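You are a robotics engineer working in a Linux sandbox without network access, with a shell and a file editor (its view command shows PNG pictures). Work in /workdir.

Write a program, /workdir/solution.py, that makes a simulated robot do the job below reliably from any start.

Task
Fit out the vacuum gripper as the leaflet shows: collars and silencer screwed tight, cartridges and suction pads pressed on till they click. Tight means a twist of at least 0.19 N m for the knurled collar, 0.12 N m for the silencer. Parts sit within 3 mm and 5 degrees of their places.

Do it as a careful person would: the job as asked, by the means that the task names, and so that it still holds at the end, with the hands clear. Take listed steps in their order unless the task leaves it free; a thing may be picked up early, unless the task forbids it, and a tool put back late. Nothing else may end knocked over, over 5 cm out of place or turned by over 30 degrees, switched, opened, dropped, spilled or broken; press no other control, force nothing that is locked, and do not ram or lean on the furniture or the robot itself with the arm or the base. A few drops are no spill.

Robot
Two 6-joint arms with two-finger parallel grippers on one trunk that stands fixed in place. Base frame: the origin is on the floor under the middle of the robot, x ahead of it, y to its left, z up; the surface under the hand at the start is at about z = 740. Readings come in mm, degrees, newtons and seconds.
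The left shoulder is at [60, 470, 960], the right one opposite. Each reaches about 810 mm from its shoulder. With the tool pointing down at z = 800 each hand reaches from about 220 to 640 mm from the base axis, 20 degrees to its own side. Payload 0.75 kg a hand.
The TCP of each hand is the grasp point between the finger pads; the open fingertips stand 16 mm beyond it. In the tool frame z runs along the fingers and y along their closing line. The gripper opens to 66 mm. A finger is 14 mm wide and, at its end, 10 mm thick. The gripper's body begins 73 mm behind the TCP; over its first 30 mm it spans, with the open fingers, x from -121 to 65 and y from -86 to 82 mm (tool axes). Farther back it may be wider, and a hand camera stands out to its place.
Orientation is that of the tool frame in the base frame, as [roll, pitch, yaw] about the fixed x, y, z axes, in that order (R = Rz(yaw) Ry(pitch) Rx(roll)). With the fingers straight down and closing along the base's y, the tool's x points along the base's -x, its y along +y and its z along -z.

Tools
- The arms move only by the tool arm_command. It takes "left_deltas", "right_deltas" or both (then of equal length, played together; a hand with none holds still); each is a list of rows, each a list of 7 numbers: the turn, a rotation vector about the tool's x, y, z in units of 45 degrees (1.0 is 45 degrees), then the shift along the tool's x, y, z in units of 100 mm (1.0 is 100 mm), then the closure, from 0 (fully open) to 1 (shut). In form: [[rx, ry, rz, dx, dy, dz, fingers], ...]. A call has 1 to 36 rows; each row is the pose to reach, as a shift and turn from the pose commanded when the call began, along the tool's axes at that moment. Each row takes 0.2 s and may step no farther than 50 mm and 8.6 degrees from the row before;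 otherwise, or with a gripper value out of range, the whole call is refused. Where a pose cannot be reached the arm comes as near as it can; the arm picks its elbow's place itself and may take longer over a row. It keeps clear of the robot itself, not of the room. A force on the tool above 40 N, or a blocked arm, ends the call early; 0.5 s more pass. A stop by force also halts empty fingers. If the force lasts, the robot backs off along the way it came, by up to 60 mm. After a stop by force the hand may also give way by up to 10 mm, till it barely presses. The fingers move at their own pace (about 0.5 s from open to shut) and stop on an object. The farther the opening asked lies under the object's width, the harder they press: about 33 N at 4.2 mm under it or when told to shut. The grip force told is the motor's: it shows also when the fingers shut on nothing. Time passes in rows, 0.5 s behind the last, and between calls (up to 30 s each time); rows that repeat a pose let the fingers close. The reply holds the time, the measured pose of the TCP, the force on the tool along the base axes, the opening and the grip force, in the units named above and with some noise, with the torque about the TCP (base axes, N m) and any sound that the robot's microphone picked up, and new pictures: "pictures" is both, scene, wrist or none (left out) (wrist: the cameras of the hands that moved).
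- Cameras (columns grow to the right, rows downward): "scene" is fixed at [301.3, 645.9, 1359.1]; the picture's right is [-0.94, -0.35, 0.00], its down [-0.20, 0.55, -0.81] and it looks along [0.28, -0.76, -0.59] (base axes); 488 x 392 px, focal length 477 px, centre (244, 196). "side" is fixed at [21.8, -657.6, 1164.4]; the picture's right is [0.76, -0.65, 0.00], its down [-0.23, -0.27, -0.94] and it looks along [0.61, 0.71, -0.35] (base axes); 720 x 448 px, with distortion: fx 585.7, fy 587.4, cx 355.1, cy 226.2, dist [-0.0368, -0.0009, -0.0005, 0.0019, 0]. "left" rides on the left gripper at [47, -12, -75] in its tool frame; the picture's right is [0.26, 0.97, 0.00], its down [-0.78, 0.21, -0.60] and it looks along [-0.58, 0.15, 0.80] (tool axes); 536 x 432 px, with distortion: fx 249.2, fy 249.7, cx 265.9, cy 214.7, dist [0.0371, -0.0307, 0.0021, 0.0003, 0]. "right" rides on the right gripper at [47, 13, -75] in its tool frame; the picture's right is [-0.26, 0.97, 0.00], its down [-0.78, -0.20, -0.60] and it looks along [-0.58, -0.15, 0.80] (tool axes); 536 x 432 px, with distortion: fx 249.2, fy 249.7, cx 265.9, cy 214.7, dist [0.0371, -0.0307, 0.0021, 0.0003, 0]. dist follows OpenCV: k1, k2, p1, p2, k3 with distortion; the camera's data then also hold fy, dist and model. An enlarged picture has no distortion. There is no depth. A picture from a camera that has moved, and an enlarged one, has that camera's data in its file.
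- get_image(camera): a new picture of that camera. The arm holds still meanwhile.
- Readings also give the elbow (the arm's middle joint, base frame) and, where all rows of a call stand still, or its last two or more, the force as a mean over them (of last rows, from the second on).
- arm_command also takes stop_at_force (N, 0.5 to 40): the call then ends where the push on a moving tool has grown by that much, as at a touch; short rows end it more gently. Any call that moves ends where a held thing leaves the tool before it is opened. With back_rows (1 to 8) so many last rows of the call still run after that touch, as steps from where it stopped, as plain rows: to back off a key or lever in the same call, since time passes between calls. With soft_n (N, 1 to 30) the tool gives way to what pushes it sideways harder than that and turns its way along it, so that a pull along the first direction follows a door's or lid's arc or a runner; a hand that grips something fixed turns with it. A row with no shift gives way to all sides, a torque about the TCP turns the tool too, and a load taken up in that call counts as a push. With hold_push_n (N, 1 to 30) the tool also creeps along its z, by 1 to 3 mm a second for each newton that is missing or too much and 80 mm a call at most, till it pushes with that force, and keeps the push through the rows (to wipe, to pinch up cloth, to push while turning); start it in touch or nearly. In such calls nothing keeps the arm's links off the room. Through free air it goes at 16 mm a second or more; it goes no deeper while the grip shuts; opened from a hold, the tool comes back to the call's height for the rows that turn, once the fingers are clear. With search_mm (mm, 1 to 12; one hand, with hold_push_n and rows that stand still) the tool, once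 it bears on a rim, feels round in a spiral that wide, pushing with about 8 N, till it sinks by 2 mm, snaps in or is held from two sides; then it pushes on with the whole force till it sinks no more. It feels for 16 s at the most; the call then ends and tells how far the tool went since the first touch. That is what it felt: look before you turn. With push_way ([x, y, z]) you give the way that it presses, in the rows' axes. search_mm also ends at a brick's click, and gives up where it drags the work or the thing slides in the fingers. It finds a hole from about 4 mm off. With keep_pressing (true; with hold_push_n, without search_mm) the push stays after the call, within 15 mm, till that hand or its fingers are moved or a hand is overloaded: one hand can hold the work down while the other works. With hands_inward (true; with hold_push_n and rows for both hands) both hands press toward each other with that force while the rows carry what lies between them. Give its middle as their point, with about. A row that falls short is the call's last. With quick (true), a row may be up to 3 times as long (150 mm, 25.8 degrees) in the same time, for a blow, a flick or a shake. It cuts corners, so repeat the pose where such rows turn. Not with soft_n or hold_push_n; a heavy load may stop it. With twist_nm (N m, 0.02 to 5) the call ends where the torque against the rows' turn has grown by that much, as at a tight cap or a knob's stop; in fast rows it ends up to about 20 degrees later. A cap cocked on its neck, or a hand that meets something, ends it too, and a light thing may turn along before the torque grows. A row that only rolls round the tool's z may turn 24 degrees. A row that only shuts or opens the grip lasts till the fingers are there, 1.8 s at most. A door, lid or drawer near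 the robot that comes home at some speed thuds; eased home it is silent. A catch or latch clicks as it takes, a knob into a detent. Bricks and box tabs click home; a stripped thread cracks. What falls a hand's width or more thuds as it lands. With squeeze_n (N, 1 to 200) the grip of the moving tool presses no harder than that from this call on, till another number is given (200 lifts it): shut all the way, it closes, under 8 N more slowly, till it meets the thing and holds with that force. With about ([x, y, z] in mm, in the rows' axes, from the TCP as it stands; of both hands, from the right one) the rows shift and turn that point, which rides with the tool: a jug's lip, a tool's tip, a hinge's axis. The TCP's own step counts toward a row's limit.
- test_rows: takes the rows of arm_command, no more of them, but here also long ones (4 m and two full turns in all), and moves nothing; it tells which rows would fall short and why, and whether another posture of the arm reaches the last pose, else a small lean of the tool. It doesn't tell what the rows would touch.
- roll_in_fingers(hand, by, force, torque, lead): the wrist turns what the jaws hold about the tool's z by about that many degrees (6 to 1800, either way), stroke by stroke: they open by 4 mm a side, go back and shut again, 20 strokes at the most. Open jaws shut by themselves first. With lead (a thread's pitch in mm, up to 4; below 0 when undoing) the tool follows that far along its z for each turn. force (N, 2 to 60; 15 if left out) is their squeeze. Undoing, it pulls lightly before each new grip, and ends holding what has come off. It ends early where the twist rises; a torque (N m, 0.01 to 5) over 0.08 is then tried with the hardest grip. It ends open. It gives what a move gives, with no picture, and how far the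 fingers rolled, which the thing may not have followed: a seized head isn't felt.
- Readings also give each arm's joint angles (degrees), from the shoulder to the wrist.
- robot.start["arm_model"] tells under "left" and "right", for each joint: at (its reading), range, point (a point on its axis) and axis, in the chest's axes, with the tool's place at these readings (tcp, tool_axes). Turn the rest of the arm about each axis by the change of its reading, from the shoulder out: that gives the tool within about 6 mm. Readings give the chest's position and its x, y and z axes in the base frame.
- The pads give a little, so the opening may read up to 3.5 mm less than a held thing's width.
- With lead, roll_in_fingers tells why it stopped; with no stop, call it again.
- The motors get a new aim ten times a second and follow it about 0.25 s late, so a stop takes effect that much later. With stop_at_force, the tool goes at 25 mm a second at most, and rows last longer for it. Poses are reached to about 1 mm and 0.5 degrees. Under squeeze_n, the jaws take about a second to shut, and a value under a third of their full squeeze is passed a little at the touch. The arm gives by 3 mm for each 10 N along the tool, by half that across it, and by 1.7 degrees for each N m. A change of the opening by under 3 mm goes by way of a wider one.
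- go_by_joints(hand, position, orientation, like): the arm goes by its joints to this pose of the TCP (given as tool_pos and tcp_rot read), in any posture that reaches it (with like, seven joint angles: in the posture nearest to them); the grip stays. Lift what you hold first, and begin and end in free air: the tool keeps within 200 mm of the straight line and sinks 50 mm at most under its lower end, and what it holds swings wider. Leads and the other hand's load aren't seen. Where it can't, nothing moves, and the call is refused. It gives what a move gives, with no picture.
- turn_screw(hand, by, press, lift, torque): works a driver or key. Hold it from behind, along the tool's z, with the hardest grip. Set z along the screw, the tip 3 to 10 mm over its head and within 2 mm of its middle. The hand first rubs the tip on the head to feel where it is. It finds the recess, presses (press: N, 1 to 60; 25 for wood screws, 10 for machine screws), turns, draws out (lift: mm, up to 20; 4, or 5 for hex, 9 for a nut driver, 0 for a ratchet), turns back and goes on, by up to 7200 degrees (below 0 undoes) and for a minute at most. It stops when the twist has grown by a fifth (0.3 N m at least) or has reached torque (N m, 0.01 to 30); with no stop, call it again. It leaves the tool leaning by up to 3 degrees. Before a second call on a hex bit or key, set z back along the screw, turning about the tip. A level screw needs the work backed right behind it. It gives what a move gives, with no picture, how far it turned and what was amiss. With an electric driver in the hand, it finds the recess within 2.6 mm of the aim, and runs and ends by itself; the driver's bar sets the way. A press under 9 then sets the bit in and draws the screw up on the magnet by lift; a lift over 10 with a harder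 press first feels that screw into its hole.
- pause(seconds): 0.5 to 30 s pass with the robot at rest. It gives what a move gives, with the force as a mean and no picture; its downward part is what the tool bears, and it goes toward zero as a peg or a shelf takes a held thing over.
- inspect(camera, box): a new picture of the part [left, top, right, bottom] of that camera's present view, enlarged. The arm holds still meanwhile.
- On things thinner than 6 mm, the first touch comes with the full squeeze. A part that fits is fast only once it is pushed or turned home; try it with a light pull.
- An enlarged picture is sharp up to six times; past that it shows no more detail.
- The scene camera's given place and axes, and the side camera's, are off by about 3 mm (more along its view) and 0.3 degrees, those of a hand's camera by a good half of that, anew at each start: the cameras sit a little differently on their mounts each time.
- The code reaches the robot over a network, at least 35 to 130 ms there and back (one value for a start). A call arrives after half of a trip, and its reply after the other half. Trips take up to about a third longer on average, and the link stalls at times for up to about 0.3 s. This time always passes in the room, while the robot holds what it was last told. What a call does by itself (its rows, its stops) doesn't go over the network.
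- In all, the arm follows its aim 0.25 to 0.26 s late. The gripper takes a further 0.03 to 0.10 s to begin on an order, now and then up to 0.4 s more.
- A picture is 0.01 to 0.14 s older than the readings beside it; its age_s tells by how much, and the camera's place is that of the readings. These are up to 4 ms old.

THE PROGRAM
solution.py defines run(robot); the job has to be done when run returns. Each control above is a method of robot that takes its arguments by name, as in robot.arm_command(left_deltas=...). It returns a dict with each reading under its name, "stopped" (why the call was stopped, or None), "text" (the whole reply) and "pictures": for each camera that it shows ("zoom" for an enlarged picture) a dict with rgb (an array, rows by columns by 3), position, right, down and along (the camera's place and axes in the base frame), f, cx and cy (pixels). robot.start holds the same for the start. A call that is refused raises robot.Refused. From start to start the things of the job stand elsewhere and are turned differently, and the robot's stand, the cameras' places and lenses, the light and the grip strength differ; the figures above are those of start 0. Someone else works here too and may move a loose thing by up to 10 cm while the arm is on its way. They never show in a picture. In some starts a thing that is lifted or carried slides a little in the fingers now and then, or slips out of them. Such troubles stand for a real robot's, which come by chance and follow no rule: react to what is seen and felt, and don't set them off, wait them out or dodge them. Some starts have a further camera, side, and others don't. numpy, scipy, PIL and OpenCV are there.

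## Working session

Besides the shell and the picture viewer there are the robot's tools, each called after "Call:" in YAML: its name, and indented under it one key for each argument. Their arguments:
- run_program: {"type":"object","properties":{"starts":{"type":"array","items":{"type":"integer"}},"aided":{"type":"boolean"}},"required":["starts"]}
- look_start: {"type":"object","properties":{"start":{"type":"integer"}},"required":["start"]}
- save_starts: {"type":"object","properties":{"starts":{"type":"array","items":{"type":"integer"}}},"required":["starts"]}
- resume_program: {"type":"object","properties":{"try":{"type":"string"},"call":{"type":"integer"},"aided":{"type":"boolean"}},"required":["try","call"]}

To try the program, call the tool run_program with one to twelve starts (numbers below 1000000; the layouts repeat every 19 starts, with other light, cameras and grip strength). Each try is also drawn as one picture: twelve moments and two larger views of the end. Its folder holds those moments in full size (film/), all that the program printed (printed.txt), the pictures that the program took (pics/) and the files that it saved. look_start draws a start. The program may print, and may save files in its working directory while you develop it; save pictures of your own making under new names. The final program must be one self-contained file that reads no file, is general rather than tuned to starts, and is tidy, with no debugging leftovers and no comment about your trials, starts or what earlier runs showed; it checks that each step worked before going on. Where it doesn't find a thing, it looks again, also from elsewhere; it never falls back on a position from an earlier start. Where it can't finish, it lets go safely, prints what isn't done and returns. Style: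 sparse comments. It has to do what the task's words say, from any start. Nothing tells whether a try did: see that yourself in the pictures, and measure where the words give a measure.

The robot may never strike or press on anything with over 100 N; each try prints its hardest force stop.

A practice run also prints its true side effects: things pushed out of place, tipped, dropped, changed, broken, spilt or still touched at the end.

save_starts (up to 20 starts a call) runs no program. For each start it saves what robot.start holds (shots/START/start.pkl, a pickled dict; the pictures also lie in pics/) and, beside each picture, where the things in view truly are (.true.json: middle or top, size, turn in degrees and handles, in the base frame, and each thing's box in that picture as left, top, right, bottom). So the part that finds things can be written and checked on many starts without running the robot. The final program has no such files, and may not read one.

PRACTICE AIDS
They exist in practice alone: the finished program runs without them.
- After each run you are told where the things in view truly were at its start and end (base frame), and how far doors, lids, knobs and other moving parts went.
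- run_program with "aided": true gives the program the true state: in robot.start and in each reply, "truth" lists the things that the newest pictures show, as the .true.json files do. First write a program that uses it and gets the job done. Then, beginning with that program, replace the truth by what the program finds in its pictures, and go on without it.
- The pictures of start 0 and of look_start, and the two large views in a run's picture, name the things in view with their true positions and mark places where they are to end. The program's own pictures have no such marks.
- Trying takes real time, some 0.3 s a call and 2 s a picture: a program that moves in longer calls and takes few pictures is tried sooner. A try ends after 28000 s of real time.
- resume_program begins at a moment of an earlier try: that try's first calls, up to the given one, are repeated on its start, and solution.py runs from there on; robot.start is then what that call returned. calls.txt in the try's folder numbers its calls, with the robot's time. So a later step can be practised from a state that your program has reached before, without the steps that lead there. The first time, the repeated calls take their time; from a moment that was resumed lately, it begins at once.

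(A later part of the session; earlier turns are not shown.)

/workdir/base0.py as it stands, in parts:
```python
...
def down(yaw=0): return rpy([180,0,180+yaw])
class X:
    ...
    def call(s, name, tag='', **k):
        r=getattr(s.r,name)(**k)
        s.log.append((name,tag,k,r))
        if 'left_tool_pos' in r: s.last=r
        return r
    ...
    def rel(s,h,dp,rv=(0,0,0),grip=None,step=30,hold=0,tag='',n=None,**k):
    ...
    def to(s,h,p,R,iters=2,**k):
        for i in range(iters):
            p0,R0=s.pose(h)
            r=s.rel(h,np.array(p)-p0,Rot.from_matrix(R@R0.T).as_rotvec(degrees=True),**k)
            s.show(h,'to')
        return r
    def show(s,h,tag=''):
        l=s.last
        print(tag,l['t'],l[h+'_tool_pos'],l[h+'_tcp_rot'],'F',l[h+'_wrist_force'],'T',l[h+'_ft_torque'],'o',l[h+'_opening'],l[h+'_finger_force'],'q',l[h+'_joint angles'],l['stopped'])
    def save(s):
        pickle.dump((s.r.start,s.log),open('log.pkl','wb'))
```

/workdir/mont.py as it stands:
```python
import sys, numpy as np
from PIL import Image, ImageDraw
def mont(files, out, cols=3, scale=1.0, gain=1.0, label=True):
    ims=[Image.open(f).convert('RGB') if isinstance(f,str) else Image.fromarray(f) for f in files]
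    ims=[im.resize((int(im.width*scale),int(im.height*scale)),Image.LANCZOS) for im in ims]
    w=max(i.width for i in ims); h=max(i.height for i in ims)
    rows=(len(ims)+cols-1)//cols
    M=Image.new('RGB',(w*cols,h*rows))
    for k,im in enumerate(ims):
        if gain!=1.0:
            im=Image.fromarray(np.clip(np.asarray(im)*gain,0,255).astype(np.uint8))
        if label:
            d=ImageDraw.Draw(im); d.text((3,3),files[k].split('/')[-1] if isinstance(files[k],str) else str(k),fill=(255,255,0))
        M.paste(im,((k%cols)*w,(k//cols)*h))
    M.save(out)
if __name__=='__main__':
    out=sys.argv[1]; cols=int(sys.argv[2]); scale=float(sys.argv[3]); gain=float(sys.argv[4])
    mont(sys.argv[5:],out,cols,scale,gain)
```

View /workdir/v/a.png

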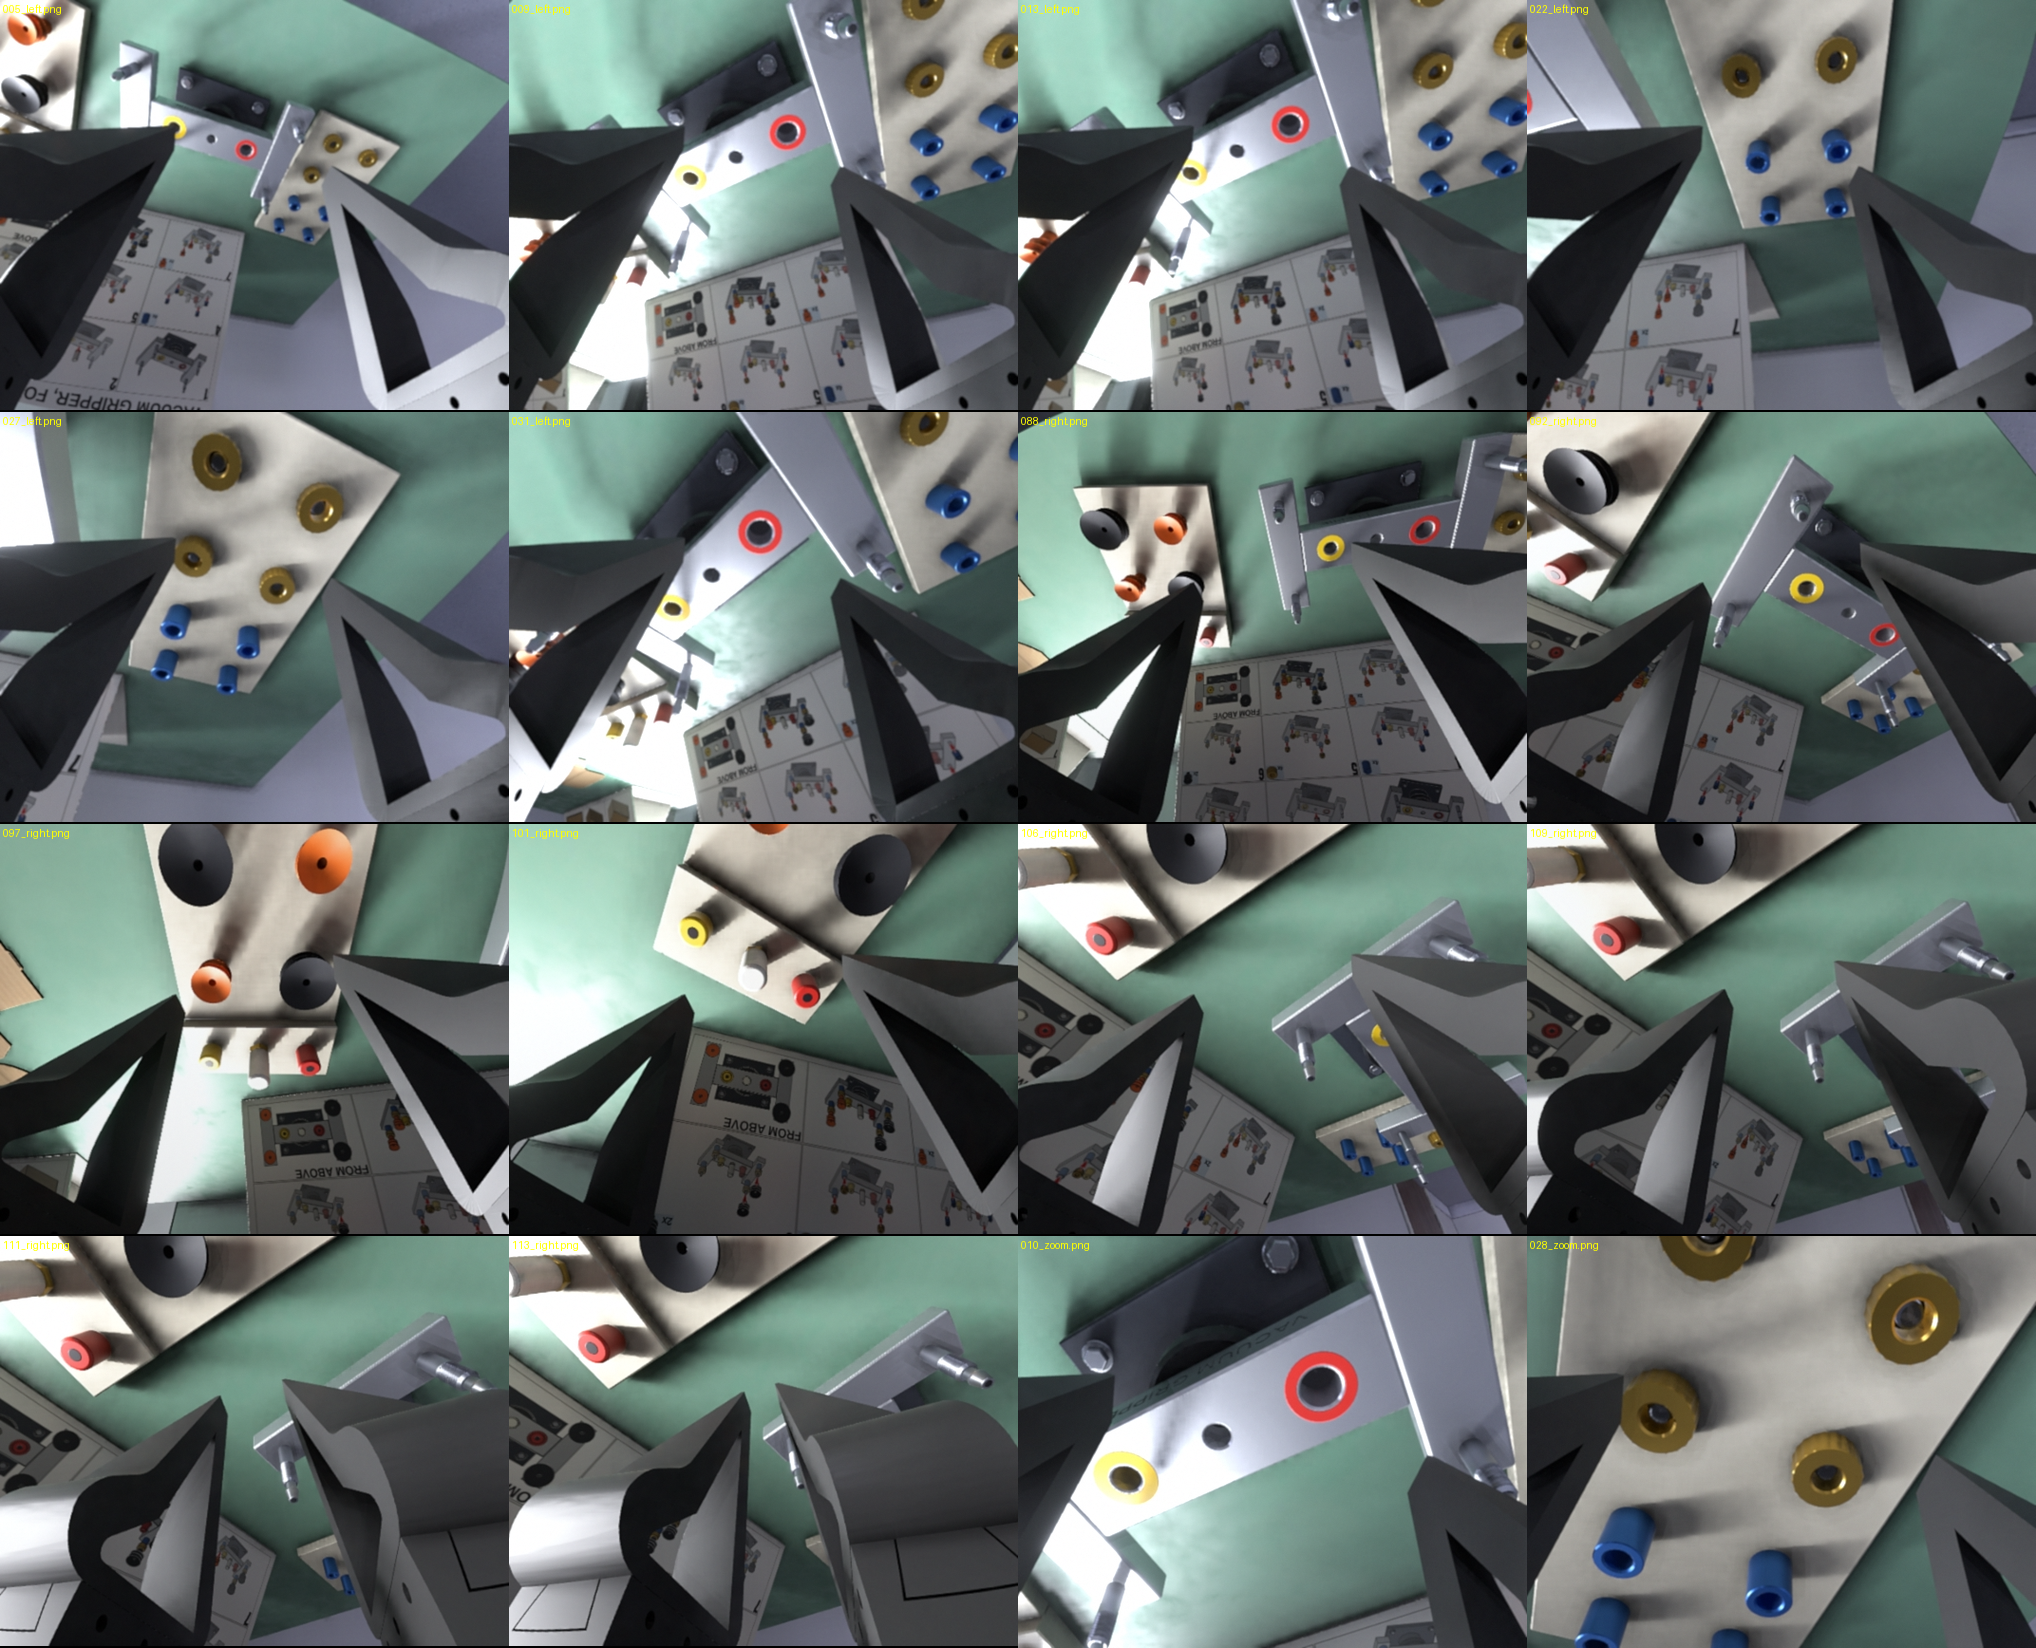

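```bash
cd /workdir; cat > tools.py <<'EOF'
import numpy as np, json, pickle, cv2
from PIL import Image
from scipy.spatial.transform import Rotation as Rot
np.set_printoptions(precision=2, suppress=True, linewidth=200)
def loadpic(path):
    d=json.load(open(path.replace('.png','.json'))); d['rgb']=np.asarray(Image.open(path).convert('RGB')); return d
def camRK(p):
    R=np.array([p['right'],p['down'],p['along']],float).T
    u,_,vt=np.linalg.svd(R); R=u@vt
    K=np.array([[p['f'],0,p['cx']],[0,p.get('fy',p['f']),p['cy']],[0,0,1.]])
    return R,np.array(p['position'],float),K,np.array(p.get('dist',[0]*5),float)
def ray(p,uv):
    R,c,K,D=camRK(p)
    n=cv2.undistortPoints(np.array([[uv]],float),K,D)[0,0]
    d=R@np.array([n[0],n[1],1]); return c,d/np.linalg.norm(d)
def tri(obs):
    A=np.zeros((3,3)); b=np.zeros(3); rs=[]
    for p,uv in obs:
        c,d=ray(p,uv); M=np.eye(3)-np.outer(d,d); A+=M; b+=M@c; rs.append((c,M))
    x=np.linalg.solve(A,b); return x,[round(float(np.linalg.norm(M@(x-c))),1) for c,M in rs]
def onz(p,uv,z):
    c,d=ray(p,uv); return c+d*(z-c[2])/d[2]
EOF
python3 - <<'EOF'
from tools import *
a=loadpic('runs/002_start0/pics/010_zoom.png'); b=loadpic('runs/002_start0/pics/013_zoom.png')
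for n,u,v in (('red near',(72,99),(307,235)),('red far',(267,49),(99,184)),('yel near',(327,223),(413,23)),('red',(235,207),(235,229)),('c',(296,238),(264,174)),('yel',(363,271),(292,124)),('base rn',(78,205),(305,316)),('base yn',(329,343),(407,97)),('base yf',(530,270),(233,59))):
    print(n,tri([(a,u),(b,v)]))
import pickle
for s in range(19):
    st=pickle.load(open(f'shots/{s}/start.pkl','rb')); p=st['pictures']['scene']
    im=p['rgb'].astype(int); r,g,bl=im[...,0],im[...,1],im[...,2]
    out=[]
    for m in ((r>1.35*g)&(r>90)&(abs(g-bl)<0.3*r)&(bl>0.75*g), (r>1.3*bl)&(g>1.25*bl)&(r>110)&(r>0.95*g)):
        n,l,stt,c=cv2.connectedComponentsWithStats(m.astype(np.uint8))
        out.append([onz(p,c[i],802) for i in range(1,n) if stt[i,4]>12])
    for r_ in out[0]:
        for y in out[1]:
            d=r_-y
            if 72<np.linalg.norm(d)<88 and d[1]>50 and abs((r_+y)[1]/2)<130:
                m=(r_+y)/2; print(s,m,np.degrees(np.arctan2(-d[0],d[1])).round(1),np.linalg.norm(d).round(1),'L',np.hypot(m[0]-60,m[1]-470).round(),'R',np.hypot(m[0]-60,m[1]+470).round())
EOF
```

```text
red near (array([459.95, 109.59, 855.31]), [0.5, 0.5])
red far (array([559.88, 109.66, 855.57]), [0.1, 0.1])
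yel near (array([459.95, -66.19, 854.61]), [0.3, 0.3])
red (array([509.62,  65.53, 806.62]), [0.2, 0.2])
c (array([509.83,  21.78, 806.6 ]), [0.5, 0.5])
yel (array([509.96, -22.36, 806.36]), [0.0, 0.0])
base rn (array([459.44, 110.3 , 806.95]), [0.1, 0.1])
base yn (array([459.82, -65.87, 806.46]), [0.2, 0.2])
base yf (array([559.28, -66.19, 806.71]), [0.7, 0.7])
0 [507.94  16.02 802.  ] 6.3 83.3 L 638.0 R 661.0
2 [513.66  24.57 802.  ] -0.2 87.8 L 636.0 R 671.0
5 [509.91  20.81 802.  ] -0.1 87.7 L 636.0 R 666.0
8 [509.96  13.61 802.  ] 0.4 86.8 L 641.0 R 661.0
9 [516.53  20.96 802.  ] -0.6 87.6 L 640.0 R 670.0
12 [410.22 122.76 802.  ] 0.1 87.6 L 493.0 R 688.0
16 [451.87  61.99 802.  ] -0.4 85.9 L 566.0 R 661.0
18 [509.97  17.59 802.  ] 0.5 87.6 L 638.0 R 663.0
```

```bash
cd /workdir; python3 - <<'EOF'
from tools import *
from mont import mont
ims=[]
for s in range(19):
    st=pickle.load(open(f'shots/{s}/start.pkl','rb')); p=st['pictures']['scene']
    R,c,K,D=camRK(p)
    xs=np.arange(800,250,-1.5); ys=np.arange(350,-400,-1.5)
    Xg,Yg=np.meshgrid(xs,ys,indexing='ij')
    P=np.stack([Xg,Yg,np.full_like(Xg,806)],-1); q=(P-c)@R; uv=q[...,:2]/q[...,2:]*p['f']+[p['cx']-.5,p['cy']-.5]
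    im=cv2.remap(p['rgb'],uv[...,0].astype(np.float32),uv[...,1].astype(np.float32),cv2.INTER_CUBIC)
    lab=cv2.cvtColor(im,cv2.COLOR_RGB2LAB).astype(np.float32)
    k=np.zeros((31,31),np.float32); yy,xx=np.mgrid[-15:16,-15:16]; rr=np.hypot(xx,yy)*1.5
    ring=((rr>7.5)&(rr<11.5)).astype(np.float32); ring/=ring.sum(); out=(((rr>14)&(rr<17))|(rr<4)).astype(np.float32); out/=out.sum()
    A=cv2.filter2D(lab[...,1],-1,ring-out); B=cv2.filter2D(lab[...,2],-1,ring-out)
    S=np.minimum(A[:,:-59],B[:,59:]); i,j=np.unravel_index(S.argmax(),S.shape)
    m=np.array([xs[i],ys[j]-44])
    d=lambda x,y,sg: np.hypot(m[0]+x-60,m[1]+y-470*sg).round()
    print(s,m,S.max().round(1),'L: c',d(0,0,1),'red n/f',d(-50,88,1),d(50,88,1),'yel n/f',d(-50,-88,1),d(50,-88,1),'| R: c',d(0,0,-1),'yel n/f',d(-50,-88,-1),d(50,-88,-1),'red n/f',d(-50,88,-1),d(50,88,-1))
    cv2.circle(im,(int(j+29),int(i)),3,(255,0,255),-1)
    ims.append(im)
mont(ims,'v/a.png',5,0.8)
EOF
```

```text
0 [510.5  19.5] 10.9 L: c 637.0 red n/f 540.0 618.0 yel n/f 671.0 735.0 | R: c 665.0 yel n/f 567.0 642.0 red n/f 703.0 764.0
1 [413.  15.] 18.3 L: c 576.0 red n/f 476.0 545.0 yel n/f 622.0 676.0 | R: c 600.0 yel n/f 499.0 566.0 red n/f 648.0 701.0
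2 [513.5  22.5] 19.3 L: c 637.0 red n/f 540.0 619.0 yel n/f 671.0 735.0 | R: c 669.0 yel n/f 571.0 646.0 red n/f 707.0 768.0
3 [512.   28.5] 20.4 L: c 632.0 red n/f 535.0 614.0 yel n/f 665.0 730.0 | R: c 673.0 yel n/f 575.0 648.0 red n/f 711.0 772.0
4 [402.5 -79.5] 22.0 L: c 648.0 red n/f 546.0 606.0 yel n/f 701.0 749.0 | R: c 519.0 yel n/f 421.0 496.0 red n/f 561.0 619.0
5 [507.5  19.5] 23.0 L: c 635.0 red n/f 538.0 616.0 yel n/f 669.0 733.0 | R: c 663.0 yel n/f 565.0 639.0 red n/f 701.0 762.0
6 [518.   19.5] 17.4 L: c 642.0 red n/f 546.0 624.0 yel n/f 676.0 740.0 | R: c 670.0 yel n/f 572.0 648.0 red n/f 707.0 769.0
7 [360.5 -28.5] 25.9 L: c 582.0 red n/f 481.0 540.0 yel n/f 638.0 683.0 | R: c 534.0 yel n/f 433.0 498.0 red n/f 586.0 635.0
8 [507.5  13.5] 20.2 L: c 639.0 red n/f 542.0 619.0 yel n/f 674.0 738.0 | R: c 659.0 yel n/f 561.0 636.0 red n/f 696.0 758.0
9 [518.   16.5] 23.0 L: c 645.0 red n/f 548.0 626.0 yel n/f 678.0 742.0 | R: c 668.0 yel n/f 570.0 646.0 red n/f 705.0 767.0
10 [ 599. -246.] 18.0 L: c 896.0 red n/f 796.0 861.0 yel n/f 941.0 997.0 | R: c 584.0 yel n/f 508.0 604.0 red n/f 580.0 667.0
11 [513.5  19.5] 21.0 L: c 639.0 red n/f 542.0 620.0 yel n/f 673.0 737.0 | R: c 667.0 yel n/f 569.0 644.0 red n/f 704.0 766.0
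12 [408.5 120. ] 25.9 L: c 494.0 red n/f 397.0 477.0 yel n/f 530.0 592.0 | R: c 685.0 yel n/f 584.0 641.0 red n/f 741.0 786.0
13 [513.5  18. ] 20.1 L: c 640.0 red n/f 543.0 621.0 yel n/f 674.0 738.0 | R: c 666.0 yel n/f 568.0 643.0 red n/f 703.0 765.0
14 [509.   19.5] 24.6 L: c 636.0 red n/f 539.0 617.0 yel n/f 670.0 734.0 | R: c 664.0 yel n/f 566.0 640.0 red n/f 702.0 763.0
15 [ 359. -126.] 19.7 L: c 667.0 red n/f 566.0 616.0 yel n/f 728.0 768.0 | R: c 456.0 yel n/f 357.0 433.0 red n/f 499.0 555.0
16 [452.  60.] 18.7 L: c 567.0 red n/f 470.0 547.0 yel n/f 604.0 666.0 | R: c 659.0 yel n/f 559.0 625.0 red n/f 706.0 760.0
17 [509.   16.5] 20.8 L: c 638.0 red n/f 541.0 619.0 yel n/f 673.0 736.0 | R: c 662.0 yel n/f 564.0 639.0 red n/f 699.0 761.0
18 [509.  15.] 20.8 L: c 639.0 red n/f 542.0 619.0 yel n/f 674.0 737.0 | R: c 661.0 yel n/f 563.0 638.0 red n/f 698.0 760.0
```

View /workdir/v/a.png

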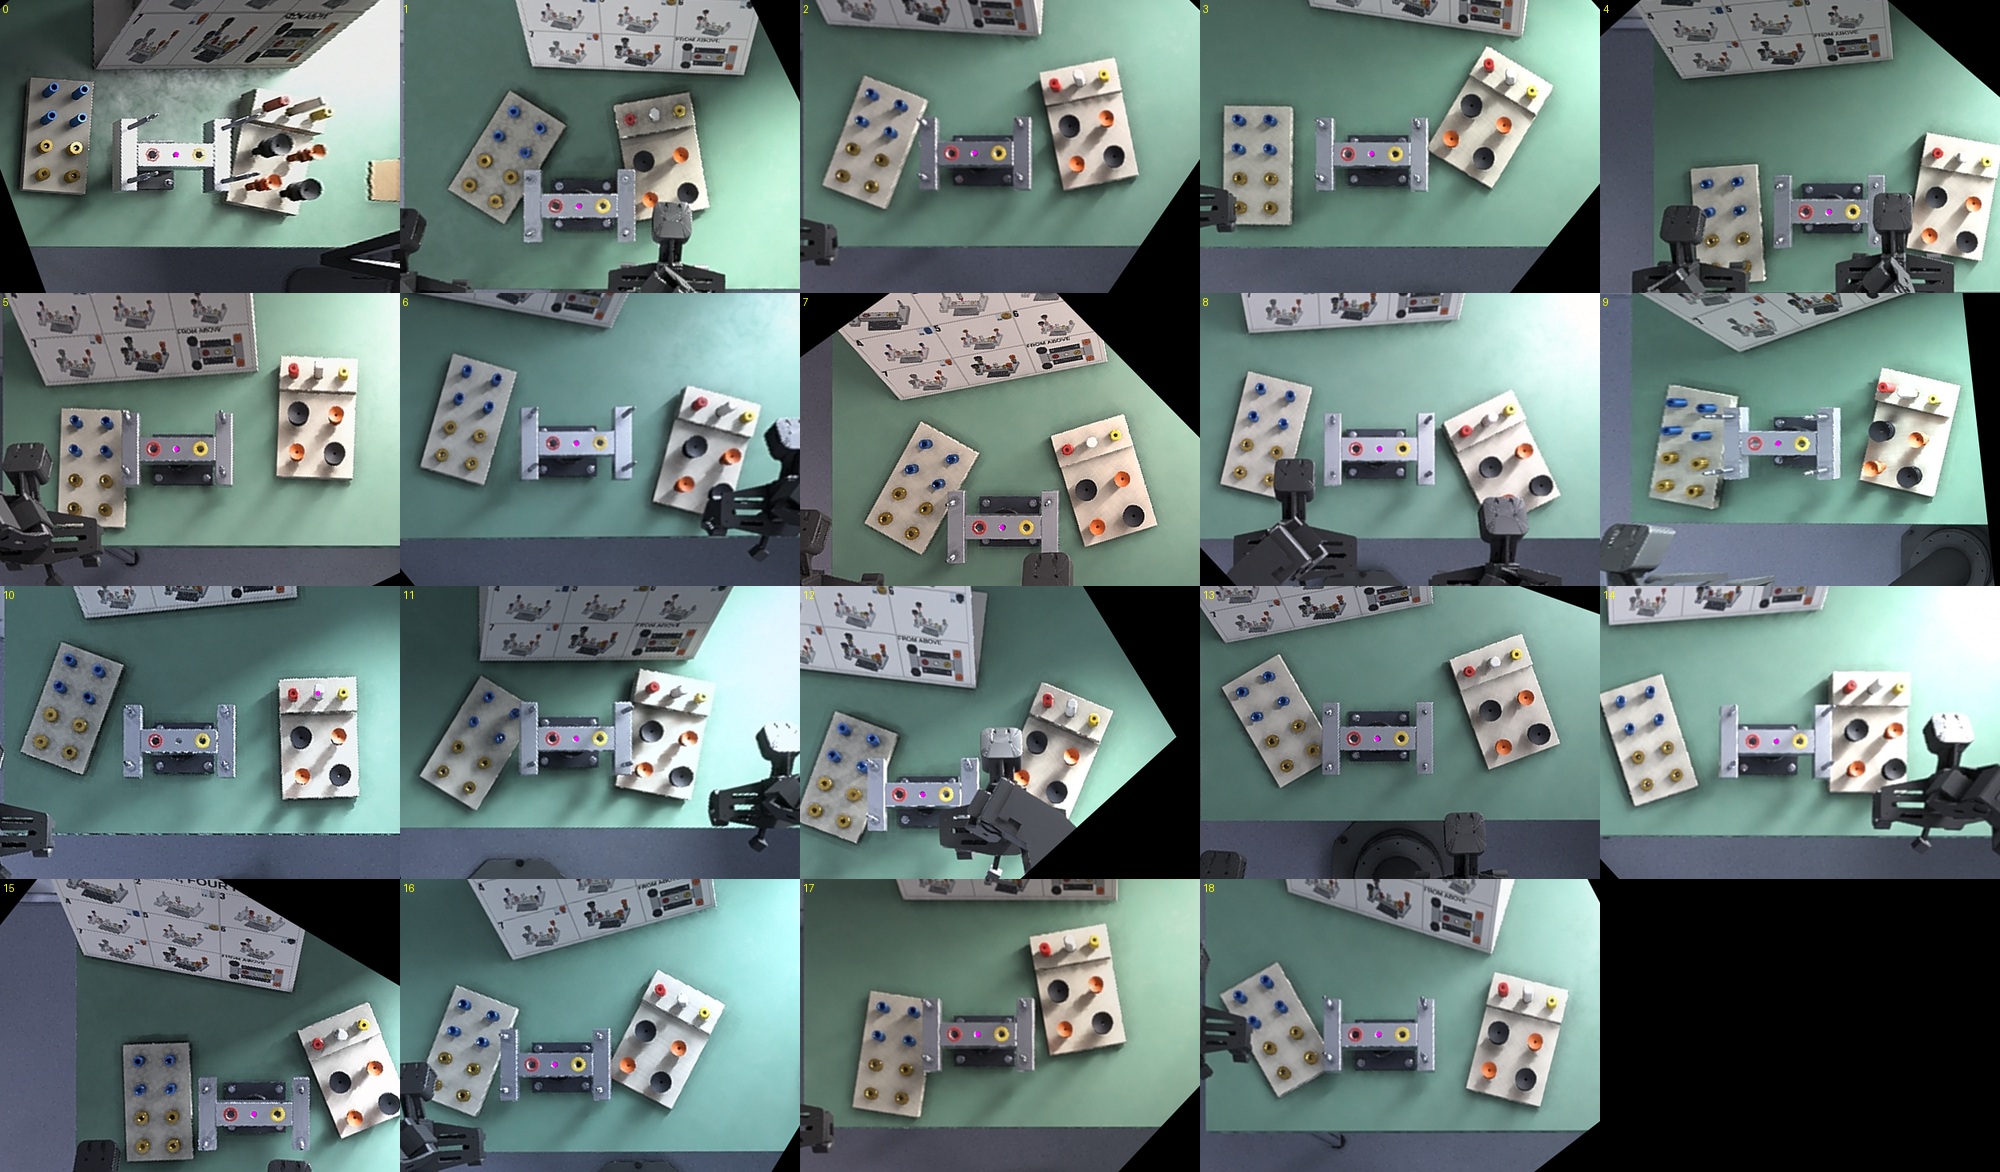

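```bash
cd /workdir; cat >> base0.py <<'EOF'
def lean(heading,tilt):
    return Rot.from_euler('z',heading,degrees=True).as_matrix()@Rot.from_euler('y',-tilt,degrees=True).as_matrix()@down(0)
def proj(p,P):
    q=np.array([p['right'],p['down'],p['along']])@(np.array(P,float)-p['position'])
    return q[:2]/q[2]*p['f']+[p['cx'],p['cy']]
def zoom(x,cam,P,times,tag=''):
    p=x.r.start['pictures'][cam]; u,v=proj(p,P); H,W=p['rgb'].shape[:2]
    return x.call('inspect',tag,camera=cam,box=[float(a) for a in (u-W/2/times,v-H/2/times,u+W/2/times,v+H/2/times)])
EOF
cat base0.py > solution.py; cat >> solution.py <<'EOF'
def run(robot):
    x=X(robot); t0=time.time(); print('T',t0)
    try:
        x.to('right',[300,-450,1050],down(0),iters=1)
        x.to('left',[300,450,1050],down(0),iters=1)
        if robot.start['pictures']['scene']['position'][1]>600:
            for P in ([536,-201,772],[450,-257,772],[464,-186,772],[612,-253,784],[460,-66,830],[510,22,790],[560,-66,830]):
                zoom(x,'side',P,6)
            for P in ([510,22,790],[600,205,760],[510,210,760],[533,-237,760]):
                zoom(x,'scene',P,4)
            h='right'
            for hd,tl,g in ((49,0,0),(139,0,0),(49,0,0.68),(139,0,0.68),(94,0,0.68),(-41,0,0.68),(49,60,0.68)):
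                x.to(h,[380,-270,960],lean(hd,tl),grip=g,iters=1,hold=2)
                zoom(x,'side',[380,-270,1020],1.6)
                zoom(x,'side',[380,-270,985],3.5)
            x.to(h,[400,-150,930],lean(45,20),iters=2)
            zoom(x,'side',[380,-170,1020],1.01)
        else:
            h='right'
            x.to(h,[470,-60,910],lean(45,25),iters=2)
            for ax in range(3):
                for st in [2]*8+[-2]*12+[2]*4:
                    d=np.zeros(3); d[ax]=st
                    x.rel(h,d); x.show(h,f'step {d}')
        print('T',time.time())
    finally:
        x.save()
EOF
```

```text
(no output)
```

Call:
run_program:
  starts: [0,5]

```text
start 0: the program crashed; ended at 35 s after 37 calls; force stops 0; side effects: none; picture: runs/004_start0/film.png
truly, at the start (base frame, mm): spacer sleeve middle [654.0, 229.0, 765.0], turned 86.0 degrees; spacer sleeve middle [649.0, 169.0, 765.0], turned 86.0 degrees; spacer sleeve middle [598.0, 233.0, 765.0], turned 86.0 degrees; spacer sleeve middle [594.0, 173.0, 765.0], turned 86.0 degrees; knurled collar middle [542.0, 237.0, 760.0], turned 86.0 degrees; large suction pad middle [536.0, -201.0, 772.0], turned 79.0 degrees; knurled collar middle [538.0, 177.0, 760.0], turned 86.0 degrees; large suction pad middle [450.0, -257.0, 772.0], turned 79.0 degrees; knurled collar middle [486.0, 241.0, 760.0], turned 86.0 degrees; small suction pad middle [522.0, -272.0, 772.0], turned 79.0 degrees; knurled collar middle [482.0, 181.0, 760.0], turned 86.0 degrees; small suction pad middle [464.0, -186.0, 772.0], turned 79.0 degrees; silencer middle [612.0, -253.0, 784.0], turned 79.0 degrees; ejector cartridge middle [621.0, -206.0, 771.0], turned 79.0 degrees; filter cartridge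 middle [602.0, -300.0, 768.0], turned 79.0 degrees; pad board middle [533.0, -237.0, 753.0], turned -101.0 degrees
truly, at the end (base frame, mm): spacer sleeve middle [654.0, 229.0, 765.0], turned 86.0 degrees; spacer sleeve middle [649.0, 169.0, 765.0], turned 86.0 degrees; spacer sleeve middle [598.0, 233.0, 765.0], turned 86.0 degrees; spacer sleeve middle [594.0, 173.0, 765.0], turned 86.0 degrees; knurled collar middle [542.0, 237.0, 760.0], turned 86.0 degrees; large suction pad middle [536.0, -201.0, 772.0], turned 79.0 degrees; knurled collar middle [538.0, 177.0, 760.0], turned 86.0 degrees; large suction pad middle [450.0, -257.0, 772.0], turned 79.0 degrees; knurled collar middle [486.0, 241.0, 760.0], turned 86.0 degrees; small suction pad middle [522.0, -272.0, 772.0], turned 79.0 degrees; knurled collar middle [482.0, 181.0, 760.0], turned 86.0 degrees; small suction pad middle [464.0, -186.0, 772.0], turned 79.0 degrees; silencer middle [612.0, -253.0, 784.0], turned 79.0 degrees; ejector cartridge middle [621.0, -206.0, 771.0], turned 79.0 degrees; filter cartridge middle [602.0, -300.0, 768.0], turned 79.0 degrees; pad board middle [533.0, -237.0, 753.0], turned -101.0 degrees
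truly, parts that move: brown mailer left front ear turns from 90 (shut) to 0 (open) degrees: -0 at the start, -0 to -0 on the way, -0 at the end
.1, 1048.5] [-179.5, -0.5, 179.9] F [3.7, -0.8, 2.6] T [0.03, 0.19, 0.0] o 66.1 0.0 q [3.9, -22.0, 0.0, 114.2, 0.5, 88.4, 3.7] None
to 8.9 [377.0, -274.0, 961.3] [-179.7, -0.4, -131.2] F [-4.4, -2.9, -1.2] T [-0.05, 0.18, -0.01] o 66.0 0.1 q [32.0, 5.6, 0.0, 102.4, -0.6, 72.3, -16.7] None
to 12.6 [379.8, -269.1, 957.6] [180.0, -0.2, -40.9] F [-3.1, -1.8, -0.6] T [-0.01, 0.05, -0.04] o 66.0 0.0 q [32.2, 6.5, 0.0, 101.7, -0.3, 71.7, -106.8] None
to 16.3 [380.7, -268.3, 958.4] [179.9, -0.1, -130.4] F [-3.7, -3.2, -1.3] T [0.02, -0.16, -0.02] o 20.7 0.1 q [32.1, 6.5, 0.0, 101.4, 0.0, 72.2, -17.6] None
to 20.0 [381.4, -269.8, 959.9] [179.8, -0.2, -41.8] F [2.9, 1.3, -0.6] T [0.01, 0.1, -0.03] o 20.7 0.0 q [32.1, 6.5, 0.0, 101.3, -0.2, 72.3, -106.1] None
to 22.5 [381.0, -269.4, 960.0] [179.9, 0.0, -85.1] F [4.5, 2.4, 0.8] T [-0.13, 0.12, 0.05] o 20.7 0.2 q [32.1, 6.5, 0.0, 101.3, 0.0, 72.3, -62.9] None
to 27.7 [378.8, -270.6, 958.5] [-179.8, -0.2, 139.0] F [4.8, 3.8, 0.1] T [-0.06, 0.0, 0.03] o 20.7 0.1 q [32.0, 6.4, 0.0, 101.8, 0.2, 72.0, 72.9] None
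to 32.0 [381.1, -268.5, 968.1] [-179.0, 60.9, -130.5] F [-0.3, 0.2, 1.2] T [-0.17, 0.0, -0.06] o 20.7 0.0 q [19.0, -12.3, 0.0, 144.4, 109.4, 27.0, -127.5] None
to 34.2 [397.6, -155.4, 925.8] [-179.8, 19.9, -135.0] F [-2.8, -4.0, -1.0] T [0.06, -0.08, -0.01] o 20.7 0.0 q [42.7, 12.3, 0.0, 102.7, 0.8, 45.3, -2.8] None
to 34.9 [402.2, -150.4, 930.2] [179.7, 19.8, -135.4] F [-4.0, -4.9, -0.3] T [0.09, -0.15, -0.03] o 20.7 0.1 q [42.7, 13.1, 0.0, 100.6, 1.3, 46.5, -2.8] None
Traceback (most recent call last):
  File "solution.py", line 60, in run
    zoom(x,'side',[380,-170,1020],1.01)
    ~~~~^^^^^^^^^^^^^^^^^^^^^^^^^^^^^^^
  File "solution.py", line 43, in zoom
    return x.call('inspect',tag,camera=cam,box=[float(a) for a in (u-W/2/times,v-H/2/times,u+W/2/times,v+H/2/times)])
           ~~~~~~^^^^^^^^^^^^^^^^^^^^^^^^^^^^^^^^^^^^^^^^^^^^^^^^^^^^^^^^^^^^^^^^^^^^^^^^^^^^^^^^^^^^^^^^^^^^^^^^^^^^
  File "solution.py", line 10, in call
    r=getattr(s.r,name)(**k)
Refused: -45.33812453458859 is not a number from 0 to 720

start 5: the program ran to its end; ended at 67 s after 76 calls; force stops 0; side effects: none; picture: runs/004_start5/film.png
truly, at the start (base frame, mm): spacer sleeve middle [576.0, 223.0, 765.0], turned 88.0 degrees; spacer sleeve middle [574.0, 163.0, 765.0], turned 88.0 degrees; spacer sleeve middle [520.0, 225.0, 765.0], turned 88.0 degrees; spacer sleeve middle [518.0, 165.0, 765.0], turned 88.0 degrees; knurled collar middle [464.0, 226.0, 760.0], turned 88.0 degrees; large suction pad middle [585.0, -208.0, 772.0], turned 88.0 degrees; knurled collar middle [462.0, 167.0, 760.0], turned 88.0 degrees; large suction pad middle [508.0, -277.0, 772.0], turned 88.0 degrees; knurled collar middle [408.0, 228.0, 760.0], turned 88.0 degrees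; small suction pad middle [582.0, -280.0, 772.0], turned 88.0 degrees; knurled collar middle [406.0, 168.0, 760.0], turned 88.0 degrees; small suction pad middle [511.0, -205.0, 772.0], turned 88.0 degrees; silencer middle [668.0, -247.0, 784.0], turned 88.0 degrees; ejector cartridge middle [669.0, -199.0, 771.0], turned 88.0 degrees; filter cartridge middle [666.0, -295.0, 768.0], turned 88.0 degrees; brown mailer front wall middle [405.0, -670.0, 741.0], turned to 0.0 degrees (shut 90.0, open 0.0)
truly, at the end (base frame, mm): spacer sleeve middle [576.0, 223.0, 765.0], turned 88.0 degrees; spacer sleeve middle [574.0, 163.0, 765.0], turned 88.0 degrees; spacer sleeve middle [520.0, 225.0, 765.0], turned 88.0 degrees; spacer sleeve middle [518.0, 165.0, 765.0], turned 88.0 degrees; knurled collar middle [464.0, 226.0, 760.0], turned 88.0 degrees; large suction pad middle [585.0, -208.0, 772.0], turned 88.0 degrees; knurled collar middle [462.0, 167.0, 760.0], turned 88.0 degrees; large suction pad middle [508.0, -277.0, 772.0], turned 88.0 degrees; knurled collar middle [408.0, 228.0, 760.0], turned 88.0 degrees; small suction pad middle [582.0, -280.0, 772.0], turned 88.0 degrees; knurled collar middle [406.0, 168.0, 760.0], turned 88.0 degrees; small suction pad middle [511.0, -205.0, 772.0], turned 88.0 degrees; silencer middle [668.0, -247.0, 784.0], turned 88.0 degrees; ejector cartridge middle [669.0, -199.0, 771.0], turned 88.0 degrees; filter cartridge middle [666.0, -295.0, 768.0], turned 88.0 degrees; pad board middle [588.0, -244.0, 753.0], turned -92.0 degrees
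truly, parts that move: brown mailer front wall turns from 90 (shut) to 0 (open) degrees: 0 at the start, 0 to 0 on the way, 0 at the end; brown mailer left front ear turns from 90 (shut) to 0 (open) degrees: -0 at the start, -0 to -0 on the way, -0 at the end
58.1, 913.0] [179.9, 24.2, -134.8] F [3.1, 3.0, -0.1] T [-0.1, 0.14, 0.01] o 65.8 0.1 q [45.1, 32.6, 0.0, 73.8, 0.0, 49.6, -0.1] None
step [ 0.  0. -2.] 56.6 [470.8, -57.7, 915.1] [-179.9, 24.4, -134.9] F [4.7, 3.2, 0.4] T [-0.13, 0.16, -0.01] o 65.8 0.1 q [45.1, 32.6, 0.0, 73.8, 0.0, 49.3, -0.1] None
step [ 0.  0. -2.] 57.4 [471.2, -57.2, 915.2] [180.0, 24.6, -134.8] F [3.6, 4.1, 0.2] T [-0.12, 0.16, -0.04] o 65.8 0.1 q [45.1, 32.6, 0.0, 73.8, 0.0, 49.0, -0.1] None
step [ 0.  0. -2.] 58.2 [471.0, -55.4, 913.8] [-180.0, 24.8, -134.9] F [3.4, 3.3, 1.2] T [-0.14, 0.14, 0.01] o 65.8 0.0 q [45.1, 32.6, 0.0, 74.0, 0.0, 48.7, -0.1] None
step [ 0.  0. -2.] 59.0 [469.8, -56.9, 912.5] [-180.0, 24.8, -134.9] F [3.5, 2.3, 1.3] T [-0.12, 0.12, 0.01] o 65.8 0.1 q [45.1, 32.6, 0.0, 74.3, 0.0, 48.4, -0.1] None
step [ 0.  0. -2.] 59.8 [470.2, -56.4, 912.7] [-179.9, 24.9, -134.7] F [2.6, 2.2, 2.2] T [-0.09, 0.16, -0.04] o 65.8 0.0 q [45.2, 32.6, 0.0, 74.3, 0.0, 48.2, -0.1] None
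step [ 0.  0. -2.] 60.6 [471.4, -56.0, 911.5] [-180.0, 25.0, -134.8] F [2.4, 1.2, 0.8] T [-0.14, 0.15, 0.03] o 65.8 0.1 q [45.2, 32.6, 0.0, 74.5, 0.0, 47.9, -0.1] None
step [ 0.  0. -2.] 61.4 [471.5, -55.8, 911.0] [180.0, 25.3, -134.8] F [1.9, 2.1, 1.0] T [-0.13, 0.17, -0.04] o 65.8 0.2 q [45.2, 32.6, 0.0, 74.7, 0.0, 47.5, -0.1] None
step [ 0.  0. -2.] 62.1 [471.1, -56.4, 910.9] [179.9, 25.5, -134.8] F [0.8, 1.8, 2.2] T [-0.13, 0.15, 0.03] o 65.8 0.1 q [45.2, 32.6, 0.0, 74.8, 0.0, 47.2, -0.1] None
step [ 0.  0. -2.] 62.9 [471.7, -56.1, 909.1] [-180.0, 25.3, -134.8] F [0.9, 0.8, 2.1] T [-0.1, 0.17, 0.02] o 65.8 0.0 q [45.2, 32.6, 0.0, 75.2, 0.0, 46.9, -0.1] None
step [ 0.  0. -2.] 63.7 [472.0, -55.8, 909.1] [-180.0, 25.6, -134.8] F [-0.1, -0.2, 2.6] T [-0.09, 0.15, -0.02] o 65.8 0.0 q [45.2, 32.6, 0.0, 75.2, 0.0, 46.7, -0.1] None
step [0. 0. 2.] 64.5 [471.8, -55.9, 908.7] [-180.0, 25.5, -134.7] F [0.4, 0.5, 1.0] T [0.01, 0.02, -0.01] o 65.8 0.2 q [45.2, 32.6, 0.0, 75.3, 0.0, 46.7, 0.0] None
step [0. 0. 2.] 65.3 [471.1, -56.5, 908.9] [180.0, 25.5, -134.8] F [-1.8, -3.3, -0.6] T [0.2, -0.11, 0.03] o 65.8 0.0 q [45.2, 32.6, 0.0, 75.3, 0.0, 46.8, 0.0] None
step [0. 0. 2.] 66.1 [470.6, -57.0, 908.6] [179.9, 25.1, -134.8] F [-2.2, -3.1, 0.1] T [0.19, -0.13, -0.01] o 65.8 0.0 q [45.2, 32.6, 0.0, 75.3, 0.0, 47.0, 0.0] None
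step [0. 0. 2.] 66.9 [470.1, -57.9, 907.0] [-180.0, 24.8, -134.8] F [-2.0, -2.9, -1.6] T [0.16, -0.15, 0.02] o 65.8 0.1 q [45.2, 32.6, 0.0, 75.2, 0.0, 47.3, 0.0] None
T 1797835412.2772093
```

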